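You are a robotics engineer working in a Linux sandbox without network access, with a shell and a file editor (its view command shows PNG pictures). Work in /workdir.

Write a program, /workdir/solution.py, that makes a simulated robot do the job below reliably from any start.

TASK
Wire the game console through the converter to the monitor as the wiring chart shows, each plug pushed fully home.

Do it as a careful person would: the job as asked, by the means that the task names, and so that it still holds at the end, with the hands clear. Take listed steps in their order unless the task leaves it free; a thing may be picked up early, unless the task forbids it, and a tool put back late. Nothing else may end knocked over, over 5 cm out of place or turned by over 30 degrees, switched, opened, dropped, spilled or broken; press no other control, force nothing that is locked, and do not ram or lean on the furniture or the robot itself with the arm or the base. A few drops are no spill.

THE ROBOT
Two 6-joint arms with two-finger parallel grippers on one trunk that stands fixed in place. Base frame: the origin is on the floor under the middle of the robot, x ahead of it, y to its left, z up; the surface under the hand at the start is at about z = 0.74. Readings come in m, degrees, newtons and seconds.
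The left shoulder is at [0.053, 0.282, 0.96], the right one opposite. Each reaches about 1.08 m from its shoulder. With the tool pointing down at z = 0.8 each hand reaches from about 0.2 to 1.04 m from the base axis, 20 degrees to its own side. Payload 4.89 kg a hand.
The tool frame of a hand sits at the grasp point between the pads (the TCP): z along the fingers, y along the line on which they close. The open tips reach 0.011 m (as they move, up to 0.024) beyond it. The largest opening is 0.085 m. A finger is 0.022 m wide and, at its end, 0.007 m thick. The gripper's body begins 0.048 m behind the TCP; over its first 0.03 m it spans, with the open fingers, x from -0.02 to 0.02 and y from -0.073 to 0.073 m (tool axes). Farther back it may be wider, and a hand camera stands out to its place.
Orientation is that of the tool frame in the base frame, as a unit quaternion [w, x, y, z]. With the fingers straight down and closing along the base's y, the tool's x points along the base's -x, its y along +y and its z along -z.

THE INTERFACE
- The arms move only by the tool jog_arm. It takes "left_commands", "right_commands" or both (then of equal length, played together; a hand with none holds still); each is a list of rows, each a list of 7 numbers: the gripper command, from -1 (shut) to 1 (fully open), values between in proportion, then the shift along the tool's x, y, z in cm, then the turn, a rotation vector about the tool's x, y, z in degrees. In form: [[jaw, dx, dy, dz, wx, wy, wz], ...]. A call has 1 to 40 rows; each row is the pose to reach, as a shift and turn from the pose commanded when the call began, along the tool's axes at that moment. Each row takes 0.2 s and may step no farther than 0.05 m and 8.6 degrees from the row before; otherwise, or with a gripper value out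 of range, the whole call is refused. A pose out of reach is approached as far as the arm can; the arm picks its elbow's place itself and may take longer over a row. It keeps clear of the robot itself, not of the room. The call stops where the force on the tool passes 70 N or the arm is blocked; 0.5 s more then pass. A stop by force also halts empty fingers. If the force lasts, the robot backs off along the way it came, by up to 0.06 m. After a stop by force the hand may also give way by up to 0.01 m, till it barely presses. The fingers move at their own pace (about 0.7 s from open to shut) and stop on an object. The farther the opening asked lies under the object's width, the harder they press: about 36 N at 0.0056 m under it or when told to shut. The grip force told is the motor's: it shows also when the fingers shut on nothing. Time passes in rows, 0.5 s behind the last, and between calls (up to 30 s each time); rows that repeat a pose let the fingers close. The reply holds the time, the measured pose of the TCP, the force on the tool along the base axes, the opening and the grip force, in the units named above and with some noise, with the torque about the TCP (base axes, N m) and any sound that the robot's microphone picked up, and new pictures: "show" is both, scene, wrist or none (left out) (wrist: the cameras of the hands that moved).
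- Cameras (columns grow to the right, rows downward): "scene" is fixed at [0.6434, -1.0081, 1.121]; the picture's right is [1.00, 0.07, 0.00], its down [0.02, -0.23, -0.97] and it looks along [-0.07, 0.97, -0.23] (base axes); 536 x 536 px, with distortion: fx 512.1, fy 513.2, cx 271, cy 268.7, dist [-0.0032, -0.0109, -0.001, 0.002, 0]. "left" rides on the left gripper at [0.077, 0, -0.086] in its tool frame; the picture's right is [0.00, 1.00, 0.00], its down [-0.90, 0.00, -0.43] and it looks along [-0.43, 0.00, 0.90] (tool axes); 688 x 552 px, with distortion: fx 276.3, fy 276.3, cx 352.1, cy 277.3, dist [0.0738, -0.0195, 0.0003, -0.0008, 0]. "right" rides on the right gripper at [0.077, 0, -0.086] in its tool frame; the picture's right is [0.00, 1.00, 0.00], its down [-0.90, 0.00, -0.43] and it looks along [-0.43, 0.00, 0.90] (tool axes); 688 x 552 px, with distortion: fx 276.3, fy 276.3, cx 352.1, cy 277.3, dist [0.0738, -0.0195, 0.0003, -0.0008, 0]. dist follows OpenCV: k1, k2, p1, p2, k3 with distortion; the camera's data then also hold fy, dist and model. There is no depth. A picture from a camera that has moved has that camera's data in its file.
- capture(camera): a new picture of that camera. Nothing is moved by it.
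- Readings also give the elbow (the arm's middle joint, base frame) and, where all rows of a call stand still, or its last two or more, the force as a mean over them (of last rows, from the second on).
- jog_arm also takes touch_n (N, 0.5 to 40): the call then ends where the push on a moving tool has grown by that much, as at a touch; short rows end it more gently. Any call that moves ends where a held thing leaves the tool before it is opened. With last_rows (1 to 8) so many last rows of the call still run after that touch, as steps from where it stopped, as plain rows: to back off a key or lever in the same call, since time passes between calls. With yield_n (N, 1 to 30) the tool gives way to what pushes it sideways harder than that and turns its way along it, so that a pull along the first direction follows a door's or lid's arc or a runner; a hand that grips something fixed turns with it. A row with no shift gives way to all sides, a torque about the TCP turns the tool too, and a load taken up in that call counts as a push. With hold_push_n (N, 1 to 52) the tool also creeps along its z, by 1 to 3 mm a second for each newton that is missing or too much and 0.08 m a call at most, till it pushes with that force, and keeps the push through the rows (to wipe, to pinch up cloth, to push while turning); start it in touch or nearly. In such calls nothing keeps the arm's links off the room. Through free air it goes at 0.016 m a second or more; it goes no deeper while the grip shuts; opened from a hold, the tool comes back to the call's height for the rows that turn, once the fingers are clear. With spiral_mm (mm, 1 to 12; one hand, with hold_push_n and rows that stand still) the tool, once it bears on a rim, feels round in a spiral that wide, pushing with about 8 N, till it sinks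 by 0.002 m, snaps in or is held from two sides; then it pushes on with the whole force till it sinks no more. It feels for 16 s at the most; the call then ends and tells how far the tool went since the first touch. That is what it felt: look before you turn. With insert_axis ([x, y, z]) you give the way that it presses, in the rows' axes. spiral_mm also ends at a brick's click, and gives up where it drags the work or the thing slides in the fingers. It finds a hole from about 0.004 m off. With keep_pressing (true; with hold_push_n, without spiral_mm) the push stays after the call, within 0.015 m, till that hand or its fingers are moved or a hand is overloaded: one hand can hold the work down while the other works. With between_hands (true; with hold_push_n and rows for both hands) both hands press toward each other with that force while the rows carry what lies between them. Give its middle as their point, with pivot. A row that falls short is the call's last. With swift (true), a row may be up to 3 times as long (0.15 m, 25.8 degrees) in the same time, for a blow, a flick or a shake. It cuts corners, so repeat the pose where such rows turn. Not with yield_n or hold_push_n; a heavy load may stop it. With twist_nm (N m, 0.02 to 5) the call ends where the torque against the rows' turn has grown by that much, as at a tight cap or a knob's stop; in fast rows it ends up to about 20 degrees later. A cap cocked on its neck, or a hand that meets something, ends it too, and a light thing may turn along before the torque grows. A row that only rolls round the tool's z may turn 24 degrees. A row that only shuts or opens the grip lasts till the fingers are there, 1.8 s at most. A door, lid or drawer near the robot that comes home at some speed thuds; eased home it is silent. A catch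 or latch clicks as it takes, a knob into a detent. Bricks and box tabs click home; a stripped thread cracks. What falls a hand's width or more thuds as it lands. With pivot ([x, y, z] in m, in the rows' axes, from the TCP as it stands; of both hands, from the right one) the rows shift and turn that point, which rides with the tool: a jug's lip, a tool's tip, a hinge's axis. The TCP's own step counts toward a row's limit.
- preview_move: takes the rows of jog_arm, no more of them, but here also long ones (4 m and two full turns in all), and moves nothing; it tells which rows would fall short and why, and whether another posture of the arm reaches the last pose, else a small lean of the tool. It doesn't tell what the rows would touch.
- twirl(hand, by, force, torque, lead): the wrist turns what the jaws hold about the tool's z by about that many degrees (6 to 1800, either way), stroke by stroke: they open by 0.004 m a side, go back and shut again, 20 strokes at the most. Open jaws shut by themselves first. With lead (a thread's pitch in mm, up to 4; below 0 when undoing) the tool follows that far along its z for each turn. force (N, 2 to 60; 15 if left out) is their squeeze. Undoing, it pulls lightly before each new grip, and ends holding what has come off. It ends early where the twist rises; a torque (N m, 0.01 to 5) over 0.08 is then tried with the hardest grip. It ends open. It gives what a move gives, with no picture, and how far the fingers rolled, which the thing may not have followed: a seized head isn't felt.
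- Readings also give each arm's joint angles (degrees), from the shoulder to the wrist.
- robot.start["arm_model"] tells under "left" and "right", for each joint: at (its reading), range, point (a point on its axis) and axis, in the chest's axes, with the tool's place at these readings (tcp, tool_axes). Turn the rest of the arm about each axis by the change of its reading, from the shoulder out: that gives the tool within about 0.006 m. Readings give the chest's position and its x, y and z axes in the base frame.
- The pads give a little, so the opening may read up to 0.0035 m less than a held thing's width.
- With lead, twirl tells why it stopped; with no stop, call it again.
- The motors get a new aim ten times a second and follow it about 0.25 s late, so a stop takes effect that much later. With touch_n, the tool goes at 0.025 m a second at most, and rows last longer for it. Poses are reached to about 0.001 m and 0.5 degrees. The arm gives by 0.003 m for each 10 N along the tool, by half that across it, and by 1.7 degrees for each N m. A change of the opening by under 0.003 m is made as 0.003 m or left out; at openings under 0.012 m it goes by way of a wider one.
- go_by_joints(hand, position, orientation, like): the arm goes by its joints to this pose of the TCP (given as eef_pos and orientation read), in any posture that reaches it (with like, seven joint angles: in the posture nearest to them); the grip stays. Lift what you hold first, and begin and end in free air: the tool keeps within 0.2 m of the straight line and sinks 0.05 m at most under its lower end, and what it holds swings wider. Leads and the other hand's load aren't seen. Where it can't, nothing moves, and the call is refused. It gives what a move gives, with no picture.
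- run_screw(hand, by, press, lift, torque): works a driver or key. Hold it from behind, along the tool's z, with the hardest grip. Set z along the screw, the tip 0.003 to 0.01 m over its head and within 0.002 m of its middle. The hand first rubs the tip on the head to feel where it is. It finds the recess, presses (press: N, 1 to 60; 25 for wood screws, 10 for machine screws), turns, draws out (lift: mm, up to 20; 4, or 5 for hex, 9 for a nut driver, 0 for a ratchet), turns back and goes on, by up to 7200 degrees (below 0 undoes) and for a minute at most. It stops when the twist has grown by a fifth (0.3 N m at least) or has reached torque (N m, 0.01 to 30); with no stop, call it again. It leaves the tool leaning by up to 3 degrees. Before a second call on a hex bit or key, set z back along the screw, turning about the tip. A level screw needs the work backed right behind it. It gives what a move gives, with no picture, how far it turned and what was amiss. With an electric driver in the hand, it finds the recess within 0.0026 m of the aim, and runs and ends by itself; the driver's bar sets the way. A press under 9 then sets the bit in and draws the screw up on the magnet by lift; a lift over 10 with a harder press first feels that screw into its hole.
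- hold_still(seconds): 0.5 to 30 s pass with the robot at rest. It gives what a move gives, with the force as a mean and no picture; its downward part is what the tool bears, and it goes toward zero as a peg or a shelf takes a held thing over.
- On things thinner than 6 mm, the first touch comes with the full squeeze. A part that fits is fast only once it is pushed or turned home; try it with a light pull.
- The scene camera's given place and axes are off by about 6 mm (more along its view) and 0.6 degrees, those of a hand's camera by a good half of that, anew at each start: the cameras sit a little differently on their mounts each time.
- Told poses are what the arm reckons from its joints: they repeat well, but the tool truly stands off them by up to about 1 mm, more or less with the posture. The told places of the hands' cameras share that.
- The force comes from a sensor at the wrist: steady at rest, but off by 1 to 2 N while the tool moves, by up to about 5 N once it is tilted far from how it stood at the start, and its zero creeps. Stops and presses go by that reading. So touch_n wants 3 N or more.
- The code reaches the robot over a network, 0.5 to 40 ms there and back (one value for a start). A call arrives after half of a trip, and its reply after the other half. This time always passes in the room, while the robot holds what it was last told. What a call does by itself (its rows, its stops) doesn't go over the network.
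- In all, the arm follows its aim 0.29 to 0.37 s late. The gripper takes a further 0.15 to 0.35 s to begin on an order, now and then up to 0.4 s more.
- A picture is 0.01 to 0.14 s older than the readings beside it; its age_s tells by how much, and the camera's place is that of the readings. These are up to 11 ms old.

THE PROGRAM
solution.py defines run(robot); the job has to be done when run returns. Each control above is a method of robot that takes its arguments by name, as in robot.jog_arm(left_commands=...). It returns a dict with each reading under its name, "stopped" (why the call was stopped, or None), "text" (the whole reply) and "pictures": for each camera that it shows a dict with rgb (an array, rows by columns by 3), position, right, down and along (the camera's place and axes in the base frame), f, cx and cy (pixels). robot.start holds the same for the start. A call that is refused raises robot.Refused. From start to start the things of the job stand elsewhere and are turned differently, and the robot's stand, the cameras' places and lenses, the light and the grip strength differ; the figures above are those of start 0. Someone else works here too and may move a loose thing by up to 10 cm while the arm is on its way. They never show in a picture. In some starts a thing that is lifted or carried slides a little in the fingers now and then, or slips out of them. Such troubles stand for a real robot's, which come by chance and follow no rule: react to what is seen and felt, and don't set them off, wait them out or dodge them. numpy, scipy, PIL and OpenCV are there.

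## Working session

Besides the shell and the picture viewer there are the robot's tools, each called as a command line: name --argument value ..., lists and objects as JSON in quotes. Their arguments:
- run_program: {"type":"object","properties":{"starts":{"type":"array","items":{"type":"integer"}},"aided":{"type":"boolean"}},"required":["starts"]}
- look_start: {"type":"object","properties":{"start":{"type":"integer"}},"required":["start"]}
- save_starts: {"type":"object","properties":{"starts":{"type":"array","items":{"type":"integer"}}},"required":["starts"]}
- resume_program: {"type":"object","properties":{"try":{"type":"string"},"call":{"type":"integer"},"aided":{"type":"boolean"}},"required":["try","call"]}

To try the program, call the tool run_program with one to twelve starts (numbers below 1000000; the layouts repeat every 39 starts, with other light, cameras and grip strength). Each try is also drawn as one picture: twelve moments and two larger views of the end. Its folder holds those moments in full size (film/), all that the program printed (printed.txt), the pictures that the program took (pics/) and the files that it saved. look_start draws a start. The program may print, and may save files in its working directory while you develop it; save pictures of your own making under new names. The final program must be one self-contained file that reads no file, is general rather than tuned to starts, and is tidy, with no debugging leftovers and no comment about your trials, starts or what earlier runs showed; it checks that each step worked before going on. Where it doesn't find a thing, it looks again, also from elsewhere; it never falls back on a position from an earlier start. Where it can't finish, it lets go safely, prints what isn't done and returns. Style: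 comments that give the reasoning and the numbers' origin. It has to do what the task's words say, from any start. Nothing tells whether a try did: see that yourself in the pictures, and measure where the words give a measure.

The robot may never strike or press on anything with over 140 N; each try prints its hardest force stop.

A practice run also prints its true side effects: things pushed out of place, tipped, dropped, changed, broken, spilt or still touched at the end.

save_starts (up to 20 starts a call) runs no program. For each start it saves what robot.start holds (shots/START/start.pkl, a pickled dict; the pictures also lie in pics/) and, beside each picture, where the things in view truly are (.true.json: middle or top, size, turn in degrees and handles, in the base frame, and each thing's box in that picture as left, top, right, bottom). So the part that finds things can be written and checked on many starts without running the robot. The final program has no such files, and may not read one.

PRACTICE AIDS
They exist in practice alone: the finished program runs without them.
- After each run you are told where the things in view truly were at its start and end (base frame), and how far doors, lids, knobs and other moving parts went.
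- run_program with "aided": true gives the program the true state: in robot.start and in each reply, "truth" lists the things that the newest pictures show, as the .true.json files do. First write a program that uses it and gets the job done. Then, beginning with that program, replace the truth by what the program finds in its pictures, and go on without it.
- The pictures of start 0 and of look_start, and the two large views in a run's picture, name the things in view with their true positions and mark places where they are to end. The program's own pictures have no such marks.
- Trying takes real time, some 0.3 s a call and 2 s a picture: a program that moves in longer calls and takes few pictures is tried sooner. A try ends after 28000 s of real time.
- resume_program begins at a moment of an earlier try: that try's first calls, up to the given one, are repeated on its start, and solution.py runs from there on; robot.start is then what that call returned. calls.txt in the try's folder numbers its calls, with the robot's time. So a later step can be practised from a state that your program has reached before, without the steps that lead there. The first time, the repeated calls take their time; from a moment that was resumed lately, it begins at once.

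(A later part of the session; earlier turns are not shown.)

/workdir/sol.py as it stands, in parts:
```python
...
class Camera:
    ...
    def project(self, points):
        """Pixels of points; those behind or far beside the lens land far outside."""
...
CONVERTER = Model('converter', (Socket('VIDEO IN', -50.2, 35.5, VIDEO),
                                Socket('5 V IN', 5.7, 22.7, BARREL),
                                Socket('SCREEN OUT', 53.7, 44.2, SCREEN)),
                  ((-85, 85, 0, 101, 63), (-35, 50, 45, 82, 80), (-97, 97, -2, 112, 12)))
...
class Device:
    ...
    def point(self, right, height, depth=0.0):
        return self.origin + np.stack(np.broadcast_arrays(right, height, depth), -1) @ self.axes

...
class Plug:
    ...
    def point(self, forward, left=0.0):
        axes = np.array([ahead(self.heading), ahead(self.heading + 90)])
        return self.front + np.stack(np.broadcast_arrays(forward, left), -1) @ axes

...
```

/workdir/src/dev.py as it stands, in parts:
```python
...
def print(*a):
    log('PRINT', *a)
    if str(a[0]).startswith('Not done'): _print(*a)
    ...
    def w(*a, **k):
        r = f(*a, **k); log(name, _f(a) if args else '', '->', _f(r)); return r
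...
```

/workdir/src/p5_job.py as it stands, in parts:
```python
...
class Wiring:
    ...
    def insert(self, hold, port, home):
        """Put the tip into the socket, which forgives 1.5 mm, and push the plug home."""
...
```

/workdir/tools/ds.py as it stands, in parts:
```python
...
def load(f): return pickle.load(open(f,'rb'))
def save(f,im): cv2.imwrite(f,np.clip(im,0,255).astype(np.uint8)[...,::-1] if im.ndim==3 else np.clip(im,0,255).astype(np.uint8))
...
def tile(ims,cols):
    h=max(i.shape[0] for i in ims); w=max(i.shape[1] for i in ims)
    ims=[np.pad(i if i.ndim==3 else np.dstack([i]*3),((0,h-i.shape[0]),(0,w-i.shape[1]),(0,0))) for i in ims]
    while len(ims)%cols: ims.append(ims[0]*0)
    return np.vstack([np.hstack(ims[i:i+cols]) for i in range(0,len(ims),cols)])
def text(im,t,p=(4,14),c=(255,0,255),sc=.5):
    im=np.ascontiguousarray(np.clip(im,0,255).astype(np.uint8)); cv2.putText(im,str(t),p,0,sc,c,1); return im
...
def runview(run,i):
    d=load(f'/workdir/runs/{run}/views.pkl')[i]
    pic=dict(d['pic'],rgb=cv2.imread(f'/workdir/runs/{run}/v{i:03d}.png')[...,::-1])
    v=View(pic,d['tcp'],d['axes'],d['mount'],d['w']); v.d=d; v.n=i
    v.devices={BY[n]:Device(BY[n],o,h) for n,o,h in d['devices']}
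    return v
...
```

run_program --starts '[219,153,258,297,192,194,209,168,179,187,157,158]'

```text
start 219: the program ran to its end; ended at 533 s after 234 calls; force stops 0; side effects: none; picture: runs/039_start219/film.png
truly, at the start (base frame, m): video lead middle [0.441, 0.126, 0.743]; video lead plug middle [0.475, -0.01, 0.747], turned -153.0 degrees; video lead plug middle [0.532, 0.02, 0.747], turned -153.0 degrees; sound lead middle [0.485, -0.258, 0.598]; sound lead plug middle [0.604, -0.249, 0.747], turned -80.0 degrees; sound lead plug middle [0.59, -0.214, 0.747], turned -73.0 degrees; power lead middle [0.682, -0.187, 0.742]; power lead plug middle [0.578, -0.114, 0.746], turned 45.0 degrees; power lead plug middle [0.61, -0.083, 0.745], turned 45.0 degrees; screen lead middle [0.834, -0.213, 0.742]; screen lead plug middle [0.717, -0.133, 0.745], turned 46.0 degrees; screen lead plug middle [0.747, -0.101, 0.745], turned 46.0 degrees; light switch rocker middle [0.837, 0.342, 1.193], turned to 7.0 degrees (shut -7.0, open 7.0); game console middle [0.661, 0.29, 0.774], turned -43.0 degrees; door lever middle [0.573, 0.66, 1.021], turned to -0.0 degrees (shut 0.0, open 40.0)
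truly, at the end (base frame, m): video lead middle [0.518, 0.021, 0.753]; video lead plug middle [0.649, 0.046, 0.774], turned -45.0 degrees; video lead plug middle [0.604, 0.147, 0.774], turned -43.0 degrees; sound lead middle [0.58, -0.1, 0.752]; sound lead plug middle [0.884, -0.185, 0.774], turned -75.0 degrees; sound lead plug middle [0.562, 0.195, 0.774], turned -43.0 degrees; power lead middle [0.7, -0.095, 0.757]; power lead plug middle [0.691, 0.01, 0.774], turned -45.0 degrees; power lead plug middle [0.84, -0.025, 0.774], turned -72.0 degrees; screen lead middle [0.708, -0.171, 0.752]; screen lead plug middle [0.725, -0.024, 0.774], turned -45.0 degrees; screen lead plug middle [0.868, -0.132, 0.774], turned -76.0 degrees; door lever middle [0.573, 0.66, 1.021], turned to -0.0 degrees (shut 0.0, open 40.0); door middle [0.369, 0.864, 0.999], turned to 0.0 degrees (shut 0.0, open 100.0)
truly, parts that move: light switch rocker turns from -7 (shut) to 7 (open) degrees: 7 at the start, 7 to 7 on the way, 7 at the end; door lever turns from 0 (shut) to 40 (open) degrees: -0 at the start, -0 to -0 on the way, -0 at the end; door turns from 0 (shut) to 100 (open) degrees: 0 at the start, 0 to 0 on the way, 0 at the end
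t 533.2 seated 8

start 153: the program ran to its end; ended at 401 s after 165 calls; force stops 0; side effects: none; picture: runs/039_start153/film.png
truly, at the start (base frame, m): video lead middle [0.421, -0.071, 0.743]; video lead plug middle [0.543, -0.139, 0.747], turned -106.0 degrees; video lead plug middle [0.561, -0.077, 0.747], turned -106.0 degrees; sound lead middle [0.462, -0.068, 0.745]; sound lead plug middle [0.559, -0.257, 0.746], turned -146.0 degrees; sound lead plug middle [0.595, -0.232, 0.746], turned -146.0 degrees; power lead middle [0.724, -0.259, 0.742]; power lead plug middle [0.634, -0.169, 0.746], turned 35.0 degrees; power lead plug middle [0.67, -0.144, 0.745], turned 35.0 degrees; screen lead middle [0.882, -0.255, 0.742]; screen lead plug middle [0.755, -0.199, 0.745], turned 64.0 degrees; screen lead plug middle [0.774, -0.16, 0.745], turned 64.0 degrees; game console middle [0.645, 0.141, 0.774], turned -43.0 degrees; light switch rocker middle [0.872, 0.236, 1.193], turned to 7.0 degrees (shut -7.0, open 7.0); rig monitor middle [0.959, -0.18, 0.852], turned -41.0 degrees
truly, at the end (base frame, m): video lead middle [0.543, -0.127, 0.753]; video lead plug middle [0.684, -0.06, 0.774], turned -45.0 degrees; video lead plug middle [0.588, -0.002, 0.774], turned -43.0 degrees; sound lead middle [0.652, -0.259, 0.75]; sound lead plug middle [0.969, -0.3, 0.774], turned -40.0 degrees; sound lead plug middle [0.546, 0.046, 0.774], turned -43.0 degrees; power lead middle [0.704, -0.234, 0.757]; power lead plug middle [0.727, -0.096, 0.774], turned -45.0 degrees; power lead plug middle [0.839, -0.194, 0.774], turned -40.0 degrees; screen lead middle [0.853, -0.24, 0.75]; screen lead plug middle [0.76, -0.13, 0.774], turned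 -45.0 degrees; screen lead plug middle [0.924, -0.266, 0.774], turned -40.0 degrees; door lever middle [0.609, 0.554, 1.021], turned to -0.0 degrees (shut 0.0, open 40.0); door middle [0.404, 0.758, 0.999], turned to 0.0 degrees (shut 0.0, open 100.0)
truly, parts that move: light switch rocker turns from -7 (shut) to 7 (open) degrees: 7 at the start, 7 to 7 on the way, 7 at the end; door lever turns from 0 (shut) to 40 (open) degrees: -0 at the start, -0 to -0 on the way, -0 at the end; door turns from 0 (shut) to 100 (open) degrees: 0 at the start, 0 to 0 on the way, 0 at the end
t 400.7 seated 8

start 258: the program ran to its end; ended at 452 s after 184 calls; force stops 0; side effects: none; picture: runs/039_start258/film.png
truly, at the start (base frame, m): video lead middle [0.441, 0.126, 0.743]; video lead plug middle [0.475, -0.01, 0.747], turned -153.0 degrees; video lead plug middle [0.532, 0.02, 0.747], turned -153.0 degrees; sound lead middle [0.485, -0.258, 0.598]; sound lead plug middle [0.604, -0.249, 0.747], turned -80.0 degrees; sound lead plug middle [0.59, -0.214, 0.747], turned -73.0 degrees; power lead middle [0.682, -0.187, 0.742]; power lead plug middle [0.578, -0.114, 0.746], turned 45.0 degrees; power lead plug middle [0.61, -0.083, 0.745], turned 45.0 degrees; screen lead middle [0.834, -0.213, 0.742]; screen lead plug middle [0.717, -0.133, 0.745], turned 46.0 degrees; screen lead plug middle [0.747, -0.101, 0.745], turned 46.0 degrees; light switch rocker middle [0.837, 0.342, 1.193], turned to 7.0 degrees (shut -7.0, open 7.0); game console middle [0.661, 0.29, 0.774], turned -43.0 degrees; door lever middle [0.573, 0.66, 1.021], turned to -0.0 degrees (shut 0.0, open 40.0)
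truly, at the end (base frame, m): video lead middle [0.518, 0.021, 0.753]; video lead plug middle [0.649, 0.046, 0.774], turned -45.0 degrees; video lead plug middle [0.604, 0.147, 0.774], turned -43.0 degrees; sound lead middle [0.583, -0.102, 0.751]; sound lead plug middle [0.888, -0.188, 0.774], turned -74.0 degrees; sound lead plug middle [0.562, 0.195, 0.774], turned -43.0 degrees; power lead middle [0.701, -0.098, 0.758]; power lead plug middle [0.691, 0.01, 0.774], turned -45.0 degrees; power lead plug middle [0.84, -0.027, 0.774], turned -74.0 degrees; screen lead middle [0.71, -0.173, 0.752]; screen lead plug middle [0.725, -0.024, 0.774], turned -45.0 degrees; screen lead plug middle [0.87, -0.135, 0.774], turned -74.0 degrees; door lever middle [0.573, 0.66, 1.021], turned to -0.0 degrees (shut 0.0, open 40.0); door middle [0.369, 0.864, 0.999], turned to 0.0 degrees (shut 0.0, open 100.0)
truly, parts that move: light switch rocker turns from -7 (shut) to 7 (open) degrees: 7 at the start, 7 to 7 on the way, 7 at the end; door lever turns from 0 (shut) to 40 (open) degrees: -0 at the start, -0 to -0 on the way, -0 at the end; door turns from 0 (shut) to 100 (open) degrees: 0 at the start, 0 to 0 on the way, 0 at the end
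t 452.0 seated 8

start 297: the program ran to its end; ended at 468 s after 201 calls; force stops 0; side effects: none; picture: runs/039_start297/film.png
truly, at the start (base frame, m): video lead middle [0.441, 0.126, 0.743]; video lead plug middle [0.475, -0.01, 0.747], turned -153.0 degrees; video lead plug middle [0.532, 0.02, 0.747], turned -153.0 degrees; sound lead middle [0.485, -0.258, 0.598]; sound lead plug middle [0.604, -0.249, 0.747], turned -80.0 degrees; sound lead plug middle [0.59, -0.214, 0.747], turned -73.0 degrees; power lead middle [0.682, -0.187, 0.742]; power lead plug middle [0.578, -0.114, 0.746], turned 45.0 degrees; power lead plug middle [0.61, -0.083, 0.745], turned 45.0 degrees; screen lead middle [0.834, -0.213, 0.742]; screen lead plug middle [0.717, -0.133, 0.745], turned 46.0 degrees; screen lead plug middle [0.747, -0.101, 0.745], turned 46.0 degrees; light switch rocker middle [0.837, 0.342, 1.193], turned to 7.0 degrees (shut -7.0, open 7.0); game console middle [0.661, 0.29, 0.774], turned -43.0 degrees
truly, at the end (base frame, m): video lead middle [0.532, 0.03, 0.751]; video lead plug middle [0.649, 0.046, 0.774], turned -45.0 degrees; video lead plug middle [0.625, 0.167, 0.771], turned -41.0 degrees; sound lead middle [0.597, -0.092, 0.752]; sound lead plug middle [0.897, -0.194, 0.774], turned -71.0 degrees; sound lead plug middle [0.582, 0.214, 0.774], turned -41.0 degrees; power lead middle [0.698, -0.102, 0.758]; power lead plug middle [0.691, 0.01, 0.774], turned -45.0 degrees; power lead plug middle [0.841, -0.036, 0.773], turned -71.0 degrees; screen lead middle [0.712, -0.176, 0.753]; screen lead plug middle [0.725, -0.024, 0.774], turned -45.0 degrees; screen lead plug middle [0.877, -0.142, 0.774], turned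 -71.0 degrees; door lever middle [0.573, 0.66, 1.021], turned to -0.0 degrees (shut 0.0, open 40.0); door middle [0.369, 0.864, 0.999], turned to 0.0 degrees (shut 0.0, open 100.0)
truly, parts that move: light switch rocker turns from -7 (shut) to 7 (open) degrees: 7 at the start, 7 to 7 on the way, 7 at the end; door lever turns from 0 (shut) to 40 (open) degrees: -0 at the start, -0 to -0 on the way, -0 at the end; door turns from 0 (shut) to 100 (open) degrees: 0 at the start, 0 to 0 on the way, 0 at the end
t 467.9 seated 8

start 192: the program ran to its end; ended at 417 s after 171 calls; force stops 0; side effects: none; picture: runs/039_start192/film.png
truly, at the start (base frame, m): video lead middle [0.421, -0.071, 0.743]; video lead plug middle [0.543, -0.139, 0.747], turned -106.0 degrees; video lead plug middle [0.561, -0.077, 0.747], turned -106.0 degrees; sound lead middle [0.462, -0.068, 0.745]; sound lead plug middle [0.559, -0.257, 0.746], turned -146.0 degrees; sound lead plug middle [0.595, -0.232, 0.746], turned -146.0 degrees; power lead middle [0.724, -0.259, 0.742]; power lead plug middle [0.634, -0.169, 0.746], turned 35.0 degrees; power lead plug middle [0.67, -0.144, 0.745], turned 35.0 degrees; screen lead middle [0.882, -0.255, 0.742]; screen lead plug middle [0.755, -0.199, 0.745], turned 64.0 degrees; screen lead plug middle [0.774, -0.16, 0.745], turned 64.0 degrees; game console middle [0.645, 0.141, 0.774], turned -43.0 degrees; light switch rocker middle [0.872, 0.236, 1.193], turned to 7.0 degrees (shut -7.0, open 7.0); door lever middle [0.609, 0.554, 1.021], turned to -0.0 degrees (shut 0.0, open 40.0)
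truly, at the end (base frame, m): video lead middle [0.542, -0.125, 0.753]; video lead plug middle [0.684, -0.06, 0.774], turned -45.0 degrees; video lead plug middle [0.588, -0.002, 0.774], turned -43.0 degrees; sound lead middle [0.649, -0.256, 0.75]; sound lead plug middle [0.968, -0.3, 0.774], turned -41.0 degrees; sound lead plug middle [0.546, 0.046, 0.774], turned -43.0 degrees; power lead middle [0.703, -0.233, 0.756]; power lead plug middle [0.727, -0.096, 0.774], turned -45.0 degrees; power lead plug middle [0.838, -0.194, 0.774], turned -40.0 degrees; screen lead middle [0.759, -0.296, 0.753]; screen lead plug middle [0.761, -0.131, 0.774], turned -45.0 degrees; screen lead plug middle [0.923, -0.266, 0.774], turned -40.0 degrees; door lever middle [0.609, 0.554, 1.021], turned to -0.0 degrees (shut 0.0, open 40.0); door middle [0.404, 0.758, 0.999], turned to 0.0 degrees (shut 0.0, open 100.0)
truly, parts that move: light switch rocker turns from -7 (shut) to 7 (open) degrees: 7 at the start, 7 to 7 on the way, 7 at the end; door lever turns from 0 (shut) to 40 (open) degrees: -0 at the start, -0 to -0 on the way, -0 at the end; door turns from 0 (shut) to 100 (open) degrees: 0 at the start, 0 to 0 on the way, 0 at the end
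t 417.3 seated 8

start 194: the program ran to its end; ended at 411 s after 175 calls; force stops 0; side effects: none; picture: runs/039_start194/film.png
truly, at the start (base frame, m): video lead middle [0.437, 0.211, 0.743]; video lead plug middle [0.468, 0.075, 0.747], turned -154.0 degrees; video lead plug middle [0.525, 0.103, 0.747], turned -154.0 degrees; sound lead middle [0.399, 0.062, 0.742]; sound lead plug middle [0.541, -0.104, 0.746], turned -143.0 degrees; sound lead plug middle [0.577, -0.078, 0.746], turned -143.0 degrees; power lead middle [0.629, -0.106, 0.744]; power lead plug middle [0.541, -0.015, 0.746], turned 37.0 degrees; power lead plug middle [0.572, 0.004, 0.745], turned 36.0 degrees; screen lead middle [0.666, -0.063, 0.742]; screen lead plug middle [0.591, 0.058, 0.745], turned 26.0 degrees; screen lead plug middle [0.632, 0.075, 0.745], turned 22.0 degrees; game console middle [0.649, 0.344, 0.774], turned -48.0 degrees; light switch rocker middle [0.837, 0.413, 1.193], turned to 7.0 degrees (shut -7.0, open 7.0); rig monitor middle [0.931, 0.0, 0.852], turned -48.0 degrees
truly, at the end (base frame, m): video lead middle [0.506, 0.086, 0.752]; video lead plug middle [0.649, 0.117, 0.774], turned -45.0 degrees; video lead plug middle [0.58, 0.206, 0.774], turned -48.0 degrees; sound lead middle [0.616, -0.048, 0.75]; sound lead plug middle [0.925, -0.12, 0.774], turned -48.0 degrees; sound lead plug middle [0.542, 0.258, 0.774], turned -48.0 degrees; power lead middle [0.674, -0.05, 0.756]; power lead plug middle [0.691, 0.08, 0.774], turned -45.0 degrees; power lead plug middle [0.809, 0.003, 0.773], turned -48.0 degrees; screen lead middle [0.724, -0.116, 0.752]; screen lead plug middle [0.725, 0.046, 0.774], turned -45.0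 degrees; screen lead plug middle [0.885, -0.08, 0.774], turned -48.0 degrees; door lever middle [0.573, 0.731, 1.021], turned to -0.0 degrees (shut 0.0, open 40.0); door middle [0.369, 0.935, 0.999], turned to 0.0 degrees (shut 0.0, open 100.0)
truly, parts that move: light switch rocker turns from -7 (shut) to 7 (open) degrees: 7 at the start, 7 to 7 on the way, 7 at the end; door lever turns from 0 (shut) to 40 (open) degrees: -0 at the start, -0 to -0 on the way, -0 at the end; door turns from 0 (shut) to 100 (open) degrees: 0 at the start, 0 to 0 on the way, 0 at the end
t 410.5 seated 8

start 209: the program ran to its end; ended at 496 s after 200 calls; force stops 0; side effects: none; picture: runs/039_start209/film.png
truly, at the start (base frame, m): video lead middle [0.571, 0.33, 0.742]; video lead plug middle [0.553, 0.191, 0.747], turned -174.0 degrees; video lead plug middle [0.617, 0.197, 0.747], turned -174.0 degrees; sound lead middle [0.452, 0.262, 0.739]; sound lead plug middle [0.538, 0.056, 0.746], turned -151.0 degrees; sound lead plug middle [0.576, 0.077, 0.746], turned -151.0 degrees; power lead middle [0.642, -0.103, 0.742]; power lead plug middle [0.633, 0.024, 0.746], turned -6.0 degrees; power lead plug middle [0.676, 0.019, 0.745], turned -6.0 degrees; screen lead middle [0.782, -0.259, 0.742]; screen lead plug middle [0.712, -0.136, 0.745], turned 21.0 degrees; screen lead plug middle [0.753, -0.121, 0.745], turned 21.0 degrees; game console middle [0.825, 0.232, 0.774], turned -93.0 degrees; rig monitor middle [0.896, -0.099, 0.852], turned -109.0 degrees
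truly, at the end (base frame, m): video lead middle [0.551, 0.133, 0.754]; video lead plug middle [0.691, 0.074, 0.774], turned -90.0 degrees; video lead plug middle [0.678, 0.185, 0.774], turned -93.0 degrees; sound lead middle [0.554, -0.019, 0.752]; sound lead plug middle [0.759, -0.275, 0.774], turned -102.0 degrees; sound lead plug middle [0.688, 0.248, 0.774], turned -93.0 degrees; power lead middle [0.635, -0.076, 0.757]; power lead plug middle [0.696, 0.018, 0.774], turned -90.0 degrees; power lead plug middle [0.791, -0.11, 0.774], turned -102.0 degrees; screen lead middle [0.61, -0.153, 0.753]; screen lead plug middle [0.695, -0.03, 0.774], turned -90.0 degrees; screen lead plug middle [0.768, -0.219, 0.774], turned -103.0 degrees
truly, parts that move: light switch rocker turns from -7 (shut) to 7 (open) degrees: 7 at the start, 7 to 7 on the way, 7 at the end
t 496.0 seated 8

start 168: the program ran to its end; ended at 419 s after 175 calls; force stops 0; side effects: none; picture: runs/039_start168/film.png
truly, at the start (base frame, m): video lead middle [0.413, 0.009, 0.743]; video lead plug middle [0.538, -0.054, 0.747], turned -104.0 degrees; video lead plug middle [0.553, 0.008, 0.747], turned -104.0 degrees; sound lead middle [0.409, -0.168, 0.73]; sound lead plug middle [0.585, -0.304, 0.746], turned -110.0 degrees; sound lead plug middle [0.607, -0.266, 0.746], turned -113.0 degrees; power lead middle [0.681, -0.196, 0.742]; power lead plug middle [0.561, -0.157, 0.746], turned 62.0 degrees; power lead plug middle [0.582, -0.118, 0.745], turned 62.0 degrees; screen lead middle [0.783, -0.171, 0.742]; screen lead plug middle [0.655, -0.109, 0.745], turned 55.0 degrees; screen lead plug middle [0.681, -0.073, 0.745], turned 55.0 degrees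; light switch rocker middle [0.837, 0.271, 1.193], turned to 7.0 degrees (shut -7.0, open 7.0); game console middle [0.625, 0.197, 0.774], turned -43.0 degrees
truly, at the end (base frame, m): video lead middle [0.509, -0.074, 0.752]; video lead plug middle [0.649, -0.025, 0.774], turned -45.0 degrees; video lead plug middle [0.568, 0.054, 0.774], turned -43.0 degrees; sound lead middle [0.604, -0.208, 0.752]; sound lead plug middle [0.911, -0.274, 0.774], turned -44.0 degrees; sound lead plug middle [0.526, 0.103, 0.774], turned -43.0 degrees; power lead middle [0.658, -0.196, 0.756]; power lead plug middle [0.691, -0.061, 0.774], turned -45.0 degrees; power lead plug middle [0.79, -0.157, 0.774], turned -45.0 degrees; screen lead middle [0.718, -0.248, 0.754]; screen lead plug middle [0.869, -0.236, 0.774], turned -45.0 degrees; screen lead plug middle [0.725, -0.095, 0.774], turned -45.0 degrees; door middle [0.369, 0.793, 0.999], turned to 0.0 degrees (shut 0.0, open 100.0)
truly, parts that move: light switch rocker turns from -7 (shut) to 7 (open) degrees: 7 at the start, 7 to 7 on the way, 7 at the end; door turns from 0 (shut) to 100 (open) degrees: 0 at the start, 0 to 0 on the way, 0 at the end; door lever turns from 0 (shut) to 40 (open) degrees: -0 at the start, -0 to -0 on the way, -0 at the end
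t 418.8 seated 8

start 179: the program ran to its end; ended at 407 s after 179 calls; force stops 0; side effects: none; picture: runs/039_start179/film.png
truly, at the start (base frame, m): video lead middle [0.474, 0.234, 0.743]; video lead plug middle [0.501, 0.097, 0.747], turned -156.0 degrees; video lead plug middle [0.559, 0.123, 0.747], turned -156.0 degrees; sound lead middle [0.325, -0.002, 0.733]; sound lead plug middle [0.483, -0.159, 0.746], turned -116.0 degrees; sound lead plug middle [0.509, -0.124, 0.746], turned -119.0 degrees; power lead middle [0.582, -0.158, 0.742]; power lead plug middle [0.537, -0.04, 0.746], turned 11.0 degrees; power lead plug middle [0.58, -0.031, 0.745], turned 11.0 degrees; screen lead middle [0.72, -0.056, 0.742]; screen lead plug middle [0.599, 0.018, 0.745], turned 49.0 degrees; screen lead plug middle [0.628, 0.052, 0.745], turned 49.0 degrees; light switch rocker middle [0.802, 0.377, 1.193], turned to 7.0 degrees (shut -7.0, open 7.0); game console middle [0.627, 0.334, 0.774], turned -41.0 degrees; rig monitor middle [0.877, -0.054, 0.852], turned -50.0 degrees; door lever middle [0.538, 0.695, 1.021], turned to -0.0 degrees (shut 0.0, open 40.0)
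truly, at the end (base frame, m): video lead middle [0.48, 0.074, 0.75]; video lead plug middle [0.613, 0.082, 0.774], turned -45.0 degrees; video lead plug middle [0.574, 0.189, 0.774], turned -41.0 degrees; sound lead middle [0.57, -0.081, 0.753]; sound lead plug middle [0.866, -0.174, 0.774], turned -49.0 degrees; sound lead plug middle [0.53, 0.236, 0.774], turned -42.0 degrees; power lead middle [0.621, -0.087, 0.756]; power lead plug middle [0.656, 0.045, 0.774], turned -45.0 degrees; power lead plug middle [0.755, -0.048, 0.774], turned -50.0 degrees; screen lead middle [0.664, -0.151, 0.755]; screen lead plug middle [0.69, 0.011, 0.774], turned -45.0 degrees; screen lead plug middle [0.828, -0.133, 0.774], turned -50.0 degrees; door lever middle [0.538, 0.695, 1.021], turned to -0.0 degrees (shut 0.0, open 40.0); door middle [0.334, 0.899, 0.999], turned to 0.0 degrees (shut 0.0, open 100.0)
truly, parts that move: light switch rocker turns from -7 (shut) to 7 (open) degrees: 7 at the start, 7 to 7 on the way, 7 at the end; door lever turns from 0 (shut) to 40 (open) degrees: -0 at the start, -0 to -0 on the way, -0 at the end; door turns from 0 (shut) to 100 (open) degrees: 0 at the start, 0 to 0 on the way, 0 at the end
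t 407.1 seated 8

start 187: the program ran to its end; ended at 382 s after 158 calls; force stops 0; side effects: none; picture: runs/039_start187/film.png
truly, at the start (base frame, m): video lead middle [0.42, 0.139, 0.743]; video lead plug middle [0.542, 0.07, 0.747], turned -110.0 degrees; video lead plug middle [0.559, 0.13, 0.747], turned -103.0 degrees; sound lead middle [0.385, 0.132, 0.741]; sound lead plug middle [0.525, -0.034, 0.746], turned -135.0 degrees; sound lead plug middle [0.564, -0.01, 0.746], turned -132.0 degrees; power lead middle [0.756, -0.122, 0.742]; power lead plug middle [0.656, -0.044, 0.746], turned 42.0 degrees; power lead plug middle [0.689, -0.015, 0.745], turned 42.0 degrees; screen lead middle [0.752, -0.017, 0.742]; screen lead plug middle [0.63, 0.06, 0.745], turned 43.0 degrees; screen lead plug middle [0.663, 0.09, 0.745], turned 43.0 degrees; game console middle [0.673, 0.371, 0.774], turned -46.0 degrees; light switch rocker middle [0.872, 0.448, 1.193], turned to 7.0 degrees (shut -7.0, open 7.0); door lever middle [0.609, 0.766, 1.021], turned to -0.0 degrees (shut 0.0, open 40.0)
truly, at the end (base frame, m): video lead middle [0.564, 0.113, 0.761]; video lead plug middle [0.684, 0.152, 0.774], turned -45.0 degrees; video lead plug middle [0.607, 0.231, 0.774], turned -46.0 degrees; sound lead middle [0.632, -0.033, 0.755]; sound lead plug middle [0.925, -0.125, 0.774], turned -51.0 degrees; sound lead plug middle [0.568, 0.282, 0.774], turned -46.0 degrees; power lead middle [0.681, -0.019, 0.755]; power lead plug middle [0.727, 0.116, 0.774], turned -45.0 degrees; power lead plug middle [0.816, 0.003, 0.774], turned -51.0 degrees; screen lead middle [0.73, -0.091, 0.754]; screen lead plug middle [0.761, 0.082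, 0.774], turned -45.0 degrees; screen lead plug middle [0.887, -0.084, 0.774], turned -51.0 degrees; door lever middle [0.609, 0.766, 1.021], turned to -0.0 degrees (shut 0.0, open 40.0); door middle [0.404, 0.97, 0.999], turned to 0.0 degrees (shut 0.0, open 100.0)
truly, parts that move: light switch rocker turns from -7 (shut) to 7 (open) degrees: 7 at the start, 7 to 7 on the way, 7 at the end; door lever turns from 0 (shut) to 40 (open) degrees: -0 at the start, -0 to -0 on the way, -0 at the end; door turns from 0 (shut) to 100 (open) degrees: 0 at the start, 0 to 0 on the way, 0 at the end
t 381.6 seated 8

start 157: the program ran to its end; ended at 445 s after 187 calls; force stops 0; side effects: none; picture: runs/039_start157/film.png
truly, at the start (base frame, m): video lead middle [0.521, 0.075, 0.743]; video lead plug middle [0.542, -0.064, 0.747], turned -158.0 degrees; video lead plug middle [0.602, -0.04, 0.747], turned -158.0 degrees; sound lead middle [0.458, -0.019, 0.742]; sound lead plug middle [0.528, -0.232, 0.746], turned -156.0 degrees; sound lead plug middle [0.568, -0.214, 0.746], turned -156.0 degrees; power lead middle [0.761, -0.211, 0.742]; power lead plug middle [0.66, -0.157, 0.746], turned 72.0 degrees; power lead plug middle [0.674, -0.115, 0.745], turned 72.0 degrees; screen lead middle [0.919, -0.302, 0.742]; screen lead plug middle [0.806, -0.216, 0.745], turned 44.0 degrees; screen lead plug middle [0.838, -0.186, 0.745], turned 44.0 degrees; game console middle [0.679, 0.167, 0.774], turned -47.0 degrees
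truly, at the end (base frame, m): video lead middle [0.539, -0.088, 0.751]; video lead plug middle [0.684, -0.06, 0.774], turned -45.0 degrees; video lead plug middle [0.614, 0.027, 0.774], turned -47.0 degrees; sound lead middle [0.664, -0.223, 0.752]; sound lead plug middle [0.977, -0.285, 0.774], turned -44.0 degrees; sound lead plug middle [0.574, 0.078, 0.774], turned -46.0 degrees; power lead middle [0.723, -0.214, 0.757]; power lead plug middle [0.727, -0.096, 0.774], turned -45.0 degrees; power lead plug middle [0.855, -0.17, 0.774], turned -44.0 degrees; screen lead middle [0.779, -0.295, 0.751]; screen lead plug middle [0.761, -0.131, 0.774], turned -43.0 degrees; screen lead plug middle [0.936, -0.248, 0.774], turned -44.0 degrees; door middle [0.404, 0.758, 0.999], turned to 0.0 degrees (shut 0.0, open 100.0)
truly, parts that move: door turns from 0 (shut) to 100 (open) degrees: 0 at the start, 0 to 0 on the way, 0 at the end; door lever turns from 0 (shut) to 40 (open) degrees: -0 at the start, -0 to -0 on the way, -0 at the end
t 444.7 seated 8

start 158: the program ran to its end; ended at 427 s after 178 calls; force stops 0; side effects: none; picture: runs/039_start158/film.png
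truly, at the start (base frame, m): video lead middle [0.442, 0.199, 0.743]; video lead plug middle [0.435, 0.059, 0.747], turned -169.0 degrees; video lead plug middle [0.498, 0.071, 0.747], turned -169.0 degrees; sound lead middle [0.322, 0.081, 0.741]; sound lead plug middle [0.447, -0.105, 0.746], turned -140.0 degrees; sound lead plug middle [0.481, -0.077, 0.746], turned -140.0 degrees; power lead middle [0.58, -0.158, 0.742]; power lead plug middle [0.529, -0.042, 0.746], turned 14.0 degrees; power lead plug middle [0.572, -0.031, 0.745], turned 14.0 degrees; screen lead middle [0.721, -0.095, 0.742]; screen lead plug middle [0.612, -0.005, 0.745], turned 42.0 degrees; screen lead plug middle [0.645, 0.024, 0.745], turned 42.0 degrees; light switch rocker middle [0.802, 0.377, 1.193], turned to 7.0 degrees (shut -7.0, open 7.0); game console middle [0.597, 0.312, 0.774], turned -43.0 degrees; door lever middle [0.538, 0.695, 1.021], turned to -0.0 degrees (shut 0.0, open 40.0)
truly, at the end (base frame, m): video lead middle [0.469, 0.051, 0.752]; video lead plug middle [0.613, 0.082, 0.774], turned -45.0 degrees; video lead plug middle [0.542, 0.168, 0.774], turned -43.0 degrees; sound lead middle [0.602, -0.092, 0.751]; sound lead plug middle [0.909, -0.149, 0.774], turned -35.0 degrees; sound lead plug middle [0.499, 0.216, 0.774], turned -43.0 degrees; power lead middle [0.636, -0.094, 0.757]; power lead plug middle [0.656, 0.045, 0.774], turned -45.0 degrees; power lead plug middle [0.77, -0.054, 0.774], turned -35.0 degrees; screen lead middle [0.699, -0.156, 0.753]; screen lead plug middle [0.69, 0.011, 0.774], turned -45.0 degrees; screen lead plug middle [0.862, -0.119, 0.774], turned -35.0 degrees; door lever middle [0.538, 0.695, 1.021], turned to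 -0.0 degrees (shut 0.0, open 40.0); door middle [0.334, 0.899, 0.999], turned to 0.0 degrees (shut 0.0, open 100.0)
truly, parts that move: light switch rocker turns from -7 (shut) to 7 (open) degrees: 7 at the start, 7 to 7 on the way, 7 at the end; door lever turns from 0 (shut) to 40 (open) degrees: -0 at the start, -0 to -0 on the way, -0 at the end; door turns from 0 (shut) to 100 (open) degrees: 0 at the start, 0 to 0 on the way, 0 at the end
t 426.8 seated 8
```

```bash
cd /workdir; ./sm '039*'; ./lg 039_start297 1 210 140 | grep -nE "free_cord|refit <console|offset|see_to|pop|check" | cut -c1-150
```

```text
153(36):  |moni.SOUND |cons.SOUND |cons.VIDEO |conv.VIDEO |67 moni.INPUT v12 FETCH v13 |93 moni.5VOUT v15 c243 FETCH v16 c231 FETCH v17 |conv.5VIN |139 conv.SCREE v22 checkT
157(1):  |moni.SOUND |cons.SOUND |35 moni.INPUT v6 FETCH v7 FETCH v8 v9 FETCH v10 c31 |cons.VIDEO |96 conv.SCREE v15 c66 FETCH v16 |moni.5VOUT |137 conv.VIDEO v20 c72 FETCH v21 |161 conv.5VIN v23 checkT
158(2):  |moni.SOUND |22 cons.SOUND v5 v6 FETCH v7 |48 cons.VIDEO v9 c43 FETCH v10 |conv.VIDEO |87 moni.INPUT v14 FETCH v15 |moni.5VOUT |128 conv.5VIN v19 c37 FETCH v20 |152 conv.SCREE v22 checkT
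168(12):  |moni.SOUND |cons.SOUND |cons.VIDEO |conv.VIDEO |67 moni.INPUT v11 FETCH v12 v13 c131 FETCH v14 c75 FETCH v15 c76 |108 conv.SCREE v17 c83 FETCH v18 |moni.5VOUT |147 conv.5VIN v22 v23 checkT
179(23):  |moni.SOUND |20 cons.SOUND v4 v5 FETCH v6 |46 moni.INPUT v8 FETCH v9 v10 c24 |73 cons.VIDEO v12 c14 FETCH v13 |97 conv.VIDEO v15 c97 FETCH v16 |moni.5VOUT |conv.5VIN |151 conv.SCREE v23 checkT
187(31):  |moni.SOUND |cons.VIDEO |cons.SOUND |moni.INPUT |65 conv.VIDEO v10 c98 FETCH v11 |moni.5VOUT |conv.5VIN |119 conv.SCREE v18 [plug slipped in fingers] |130 conv.SCREE v20 checkT
192(36):  |moni.SOUND |cons.SOUND |cons.VIDEO |conv.VIDEO |69 moni.INPUT v12 FETCH v13 v14 c37 FETCH v15 |106 conv.SCREE v17 c40 FETCH v18 |moni.5VOUT |145 conv.5VIN v22 checkT
194(38):  |moni.SOUND |20 cons.SOUND v4 v5 c58 FETCH v6 |moni.INPUT |61 cons.VIDEO v10 c106 FETCH v11 |conv.SCREE |101 conv.VIDEO v16 c14 FETCH v17 |moni.5VOUT |140 conv.5VIN v21 c40 FETCH v22 checkT
209(14):  |moni.SOUND |cons.SOUND |cons.VIDEO |66 conv.VIDEO v13 c341 FETCH v14 |90 moni.INPUT v16 FETCH v17 FETCH v18 |120 moni.5VOUT v20 FETCH v21 FETCH v22 v23 |conv.5VIN |174 conv.SCREE v27 checkT
219(24):  |13 moni.SOUND v3 FETCH v4 c33 FETCH v5 |cons.VIDEO |61 conv.VIDEO v9 c15 FETCH v10 c15 |84 cons.SOUND v12 FETCH v13 c27 FETCH v14 c15 |moni.INPUT |moni.5VOUT |conv.5VIN |161 conv.SCREE v22 c155 FETCH v23 c164 FETCH v24 c178 FETCH v25 c218 c90 [cord is caught] |197 conv.SCREE v27 v28 c94 FETCH v29 checkT
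258(24):  |23 moni.SOUND v4 FETCH v5 v6 |cons.VIDEO |conv.VIDEO |79 cons.SOUND v12 FETCH v13 c25 |102 moni.INPUT v15 spiral@115! |moni.5VOUT |conv.5VIN |149 conv.SCREE v21 c225 FETCH v22 checkT
297(24):  |13 moni.SOUND v3 FETCH v4 v5 nosnap jabT SHORT@41! |conv.VIDEO |59 cons.VIDEO v9 nosnap jabF jabT |80 cons.SOUND v11 FETCH v12 c25 nosnap jabF jabT |moni.INPUT |moni.5VOUT |conv.5VIN |154 conv.SCREE v20 c236 FETCH v21 nosnap 190SEE( console VIDEO OUT 1.86)  checkF checkT
104:[68] refit <console [575,198.0] h47.1 s0.97 v1.00> -> True <console [575,197.9] h47.0 s0.96 v0.46>
147:[97] refit <console [586,208.8] h47.0 s0.96 v0.46> -> True <console [585,205.2] h48.7 s0.94 v0.63>
275:[180] refit <console [597,218.9] h48.7 s0.94 v0.63> -> True <console [594,216.3] h48.3 s0.95 v0.95>
276:[180] offset -> (0.91 -1.86 0.86)
277:[180] offset -> (0.89 -0.16 -0.00)
281:[182] offset -> (0.92 0.51 -0.18)
282:[182] offset -> (0.87 -0.78 -0.41)
283:[182] offset -> (0.83 0.23 -0.12)
287:[184] offset -> (0.86 0.34 -0.14)
288:[184] offset -> (0.82 0.69 -0.01)
289:[184] offset -> (0.91 0.51 -0.07)
297:[190] see_to ( console VIDEO OUT 1.86) -> None
298:[190] check -> False
301:[192] refit <console [594,216.3] h48.3 s0.95 v0.95> -> True <console [596,217.1] h48.9 s0.95 v0.92>
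302:[192] offset -> (0.89 -1.33 0.57)
303:[192] offset -> (0.89 -0.21 -0.00)
307:[194] offset -> (0.93 0.55 -0.20)
308:[194] offset -> (0.86 -0.53 -0.42)
309:[194] offset -> (0.83 0.33 -0.08)
313:[196] offset -> (0.87 -0.08 0.02)
314:[196] offset -> (0.82 0.72 0.12)
315:[196] offset -> (0.89 0.55 -0.03)
316:[196] check -> True
```

```bash
cd /workdir; ./lg 039_start297 33 110 130 | grep -E " r [0-9]|push|jab|slip|aim_at|pick" | sed -n 1,95p | grep -vE "w (20|21|43|44|85)\.[0-9] $"; ./lg 039_start297 170 191 130 | grep -E " r [0-9]|push|jab"
```

```text
[33] VIEW 6 aim_at
[33] slip -> 0.25
[33] aim_at -> P[879,-195,794.9] h16.2 l0.0
[34] r 4 P[860,-201,793.9] h16.1 l-0.2 F [-0,0,-0.1] w 11.8 
[35] r 9 P[869,-198,794.7] h16.1 l-0.2 F [-3,0,1.0] w 11.8 
[36] r 13 T25 P[883,-196,793.5] h16.1 l0.3 F [-15,-4,1.6] w 11.8 
[36] push -> False
[37] r 2 P[883,-196,793.3] h16.1 l0.9 F [-0,-4,-1.3] w 11.8 
[38] r 2 P[883,-196,793.3] h16.1 l1.0 F [-0,-4,-1.3] w 11.8 
[39] r 2 P[892,-195,793.4] h16.1 l0.4 F [-13,-7,1.4] w 11.8 {'heard': 'snap'} 
[39] jab -> True
[40] r 2 P[892,-195,793.3] h16.1 l0.7 F [-4,-7,-2.3] w 11.8 
[41] r 1 P[892,-195,793.4] h16.2 l0.6 F [-0,0,0.6] w 21.3 SHORT
[49] r 1 P[476,-14,766.6] h-62.8 l0.2 F [-0,0,1.1] w 33.8 
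[50] r 10 T25 P[476,-14,766.6] h-62.8 l0.2 F [-0,0,2.1] w 33.8 TOUCH
[50] pick -> H(video l0 [-14,0,19.1])
[51] r 3 T7 P[477,-13,824.8] h-62.8 l0.2 F [-0,0,0.5] w 33.8 
[52] r 18 T7 P[631,28,838.2] h44.7 l12.1 F [-0,0,0.6] w 33.8 
[53] VIEW 8 aim_at
[53] slip -> -0.25
[53] aim_at -> P[652,49,793.4] h44.7 l0.0
[54] r 4 P[642,40,793.0] h44.7 l0.0 F [0,0,0.4] w 33.8 
[55] r 9 P[648,45,793.1] h44.6 l-0.4 F [-11,0,2.5] w 33.8 
[56] r 8 T25 P[652,49,792.9] h44.7 l-0.3 F [-23,0,4.9] w 33.8 {'heard': 'snap'} 
[56] push -> True
[57] r 2 P[652,49,792.8] h44.6 l0.5 F [-5,-0,0.7] w 33.8 
[64] r 1 P[533,15,766.3] h-63.2 l-0.0 F [-0,-0,1.2] w 33.8 
[65] r 10 T25 P[534,15,766.3] h-63.2 l-0.0 F [-0,0,2.5] w 33.8 TOUCH
[65] pick -> H(video l0 [-15,0,18.8])
[66] r 3 T7 P[534,15,824.5] h-63.2 l-0.0 F [-0,-0,-0.1] w 33.8 
[67] r 18 T7 P[586,127,837.9] h47.3 l11.9 F [-0,0,0.6] w 33.8 
[68] VIEW 10 aim_at
[68] slip -> -2.00
[68] aim_at -> P[606,148,793.1] h47.0 l0.0
[69] r 4 P[597,139,792.9] h47.3 l0.3 F [0,0,0.5] w 33.8 
[70] r 9 P[603,145,792.7] h47.3 l-0.6 F [-9,0,-0.3] w 33.8 
[71] r 8 T25 P[607,148,792.4] h46.9 l-0.7 F [-26,-0,3.9] w 33.8 
[71] push -> False
[72] r 2 P[607,148,792.0] h47.0 l0.4 F [-2,-1,-2.0] w 33.8 
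[73] r 2 P[607,148,792.0] h47.0 l0.5 F [-2,-1,-1.8] w 33.8 
[74] r 2 P[612,152,792.1] h47.1 l-0.8 F [-25,-3,2.6] w 33.8 
[74] jab -> False
[75] r 2 P[611,152,791.8] h47.0 l0.2 F [-2,-3,-1.8] w 33.8 
[76] r 2 P[611,152,791.7] h47.0 l0.6 F [-0,-2,3.5] w 33.8 
[77] r 2 P[617,158,791.3] h47.4 l-0.2 F [-19,-4,6.7] w 33.8 {'heard': 'snap'} 
[77] jab -> True
[78] r 2 P[617,158,791.1] h47.1 l0.7 F [-4,-4,2.0] w 33.8 
[85] r 1 P[585,-210,767.0] h19.9 l0.0 F [0,-0,0.3] w 11.8 
[86] r 14 T7 P[698,-230,777.0] h19.9 l0.0 F [-0,0,0.3] w 11.8 
[87] r 4 T6 P[699,-230,768.0] h19.9 l0.0 F [0,-0,2.3] w 11.8 
[94] r 1 P[703,-235,767.9] h12.1 l0.1 F [0,-0,0.5] w 12.2 
[94] pick -> H(sound l0 [-14,-0,22.3])
[95] r 3 T7 P[702,-235,824.9] h12.1 l0.1 F [-0,-0,0.0] w 12.2 
[96] r 12 T7 P[545,177,840.1] h46.8 l11.6 F [-0,-0,0.1] w 12.2 
[97] VIEW 13 aim_at
[97] slip -> -0.75
[97] aim_at -> P[569,199,796.6] h48.7 l0.0
[98] r 4 P[555,184,795.6] h48.8 l-0.0 F [0,-0,-0.2] w 12.2 
[99] r 9 P[561,190,796.1] h48.7 l-0.5 F [-8,-0,2.9] w 12.2 
[100] r 13 T25 P[570,201,794.9] h48.8 l-0.0 F [-19,0,3.3] w 12.2 
[100] push -> False
[101] r 2 P[570,201,794.6] h48.8 l0.8 F [-2,0,-1.2] w 12.2 
[102] r 2 P[570,201,794.6] h48.8 l0.9 F [-0,0,-2.5] w 12.2 
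[103] r 2 P[575,207,793.9] h48.8 l-0.2 F [-18,0,-0.7] w 12.2 
[103] jab -> False
[104] r 2 P[575,207,793.8] h48.8 l0.4 F [-6,0,-3.3] w 12.2 
[105] r 2 P[575,207,793.6] h48.8 l0.8 F [-4,1,1.7] w 12.2 
[106] r 2 P[580,213,793.1] h48.5 l-0.0 F [-20,0,3.8] w 11.8 {'heard': 'snap'} 
[106] jab -> True
[107] r 2 P[580,213,793.0] h48.6 l0.6 F [-2,1,0.5] w 11.8 
[110] r 14 P[723,-76,832.4] h136.2 l0.3 F [0,-0,0.6] w 31.2 
[170] r 3 T7 P[674,-107,824.1] h117.1 l0.1 F [-0,-0,-0.6] w 20.9 
[171] r 12 T7 P[702,-46,840.8] h45.0 l12.0 F [-0,-0,0.4] w 20.9 
[173] r 4 P[714,-35,795.9] h45.0 l-0.0 F [-0,-0,0.5] w 20.9 
[174] r 9 P[720,-28,795.9] h45.0 l-0.4 F [-6,-0,1.5] w 20.9 
[175] r 9 T25 P[725,-23,795.7] h44.8 l-0.0 F [-20,0,1.9] w 20.9 {'heard': 'snap'} 
[175] push -> True
[176] r 2 P[725,-24,795.5] h44.9 l0.7 F [-5,-0,0.4] w 20.9 
[177] r 1 P[725,-24,795.6] h44.9 l0.6 F [-0,0,0.6] w 30.8 
[178] r 4 P[724,-24,855.9] h44.8 l1.0 F [-0,0,0.2] w 30.8 
[179] r 7 P[560,177,869.9] h48.5 l10.1 F [-0,0,0.6] w 84.7 
[181] r 6 P[657,-15,870.0] h44.9 l9.9 F [-0,0,0.7] w 84.7 
[183] r 6 P[832,-129,869.7] h19.4 l10.0 F [-0,0,0.6] w 84.7 
[185] r 11 P[622,164,828.9] h48.2 l-0.1 F [-0,0,-0.1] w 54.0 
[186] r 7 T6 P[622,164,788.4] h48.2 l-0.1 F [0,0,0.4] w 54.0 
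[187] r 1 P[622,164,788.5] h48.4 l-0.1 F [-0,0,0.3] w 33.8 
[188] r 8 T25 P[625,166,788.6] h48.7 l-0.3 F [1,-0,0.5] w 33.8 TOUCH
[188] push -> False
[189] r 1 P[624,166,788.0] h48.7 l-0.3 F [-0,0,0.4] w 43.7 
[190] r 4 P[623,164,848.6] h48.7 l-0.3 F [0,-0,-0.2] w 43.7 
[191] r 4 P[557,175,870.0] h48.3 l9.9 F [-0,0,0.3] w 85.1 
```

```bash
cd /workdir; cat > tools/charts.py <<'EOF'
import sys; sys.path.insert(0,'/workdir/tools')
from ds import *
best={}
for d in sorted(glob.glob('/workdir/runs/0[2-9]*')):
    if not os.path.exists(d+'/views.pkl'): continue
    V=load(d+'/views.pkl')
    if V and abs(V[-1]['pose'][2]-62)<3: best[int(d.split('start')[1])%39]=(os.path.basename(d),len(V)-1)
print(len(best),sorted(set(range(39))-set(best)))
pickle.dump(best,open('/workdir/view/chartviews.pkl','wb'))
v=runview(*best[24]); w=runview(*best[14]); save('/workdir/view/a.png',np.hstack([v.rgb,w.rgb]))
EOF
python tools/charts.py
```

```text
39 []
```

View /workdir/view/a.png

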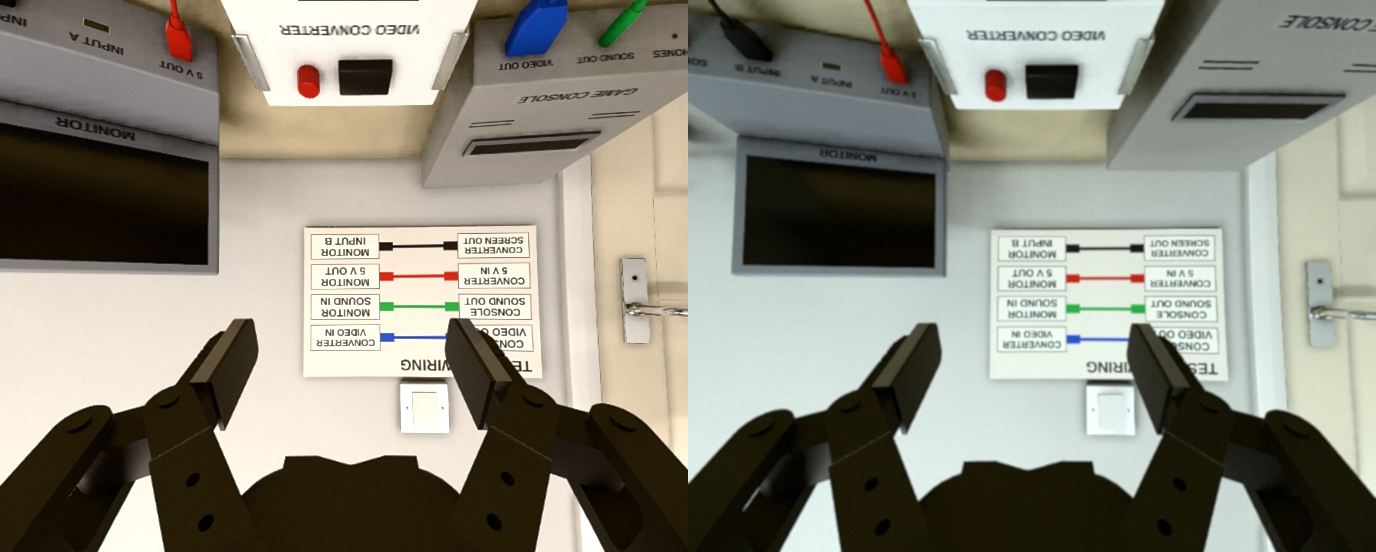

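```bash
cd /workdir; cat > tools/charts2.py <<'EOF'
import sys; sys.path.insert(0,'/workdir/tools')
from ds import *
best=load('/workdir/view/chartviews.pkl'); ims=[]
for s in range(39):
    v=runview(*best[s]); c=v.devices[CONVERTER]
    r,h=np.meshgrid(np.arange(-270,90,1.4),np.arange(400,130,-1.4))
    pts=c.point(r,h,335)
    px=v.project(pts).astype(np.float32)
    im=cv2.remap(v.rgb.astype(np.float32),px[...,0],px[...,1],cv2.INTER_CUBIC)
    ims.append(text(im,s))
save('/workdir/view/a.png',tile(ims[:20],5)); save('/workdir/view/b.png',tile(ims[20:],5))
EOF
python tools/charts2.py
```

```text
(no output)
```

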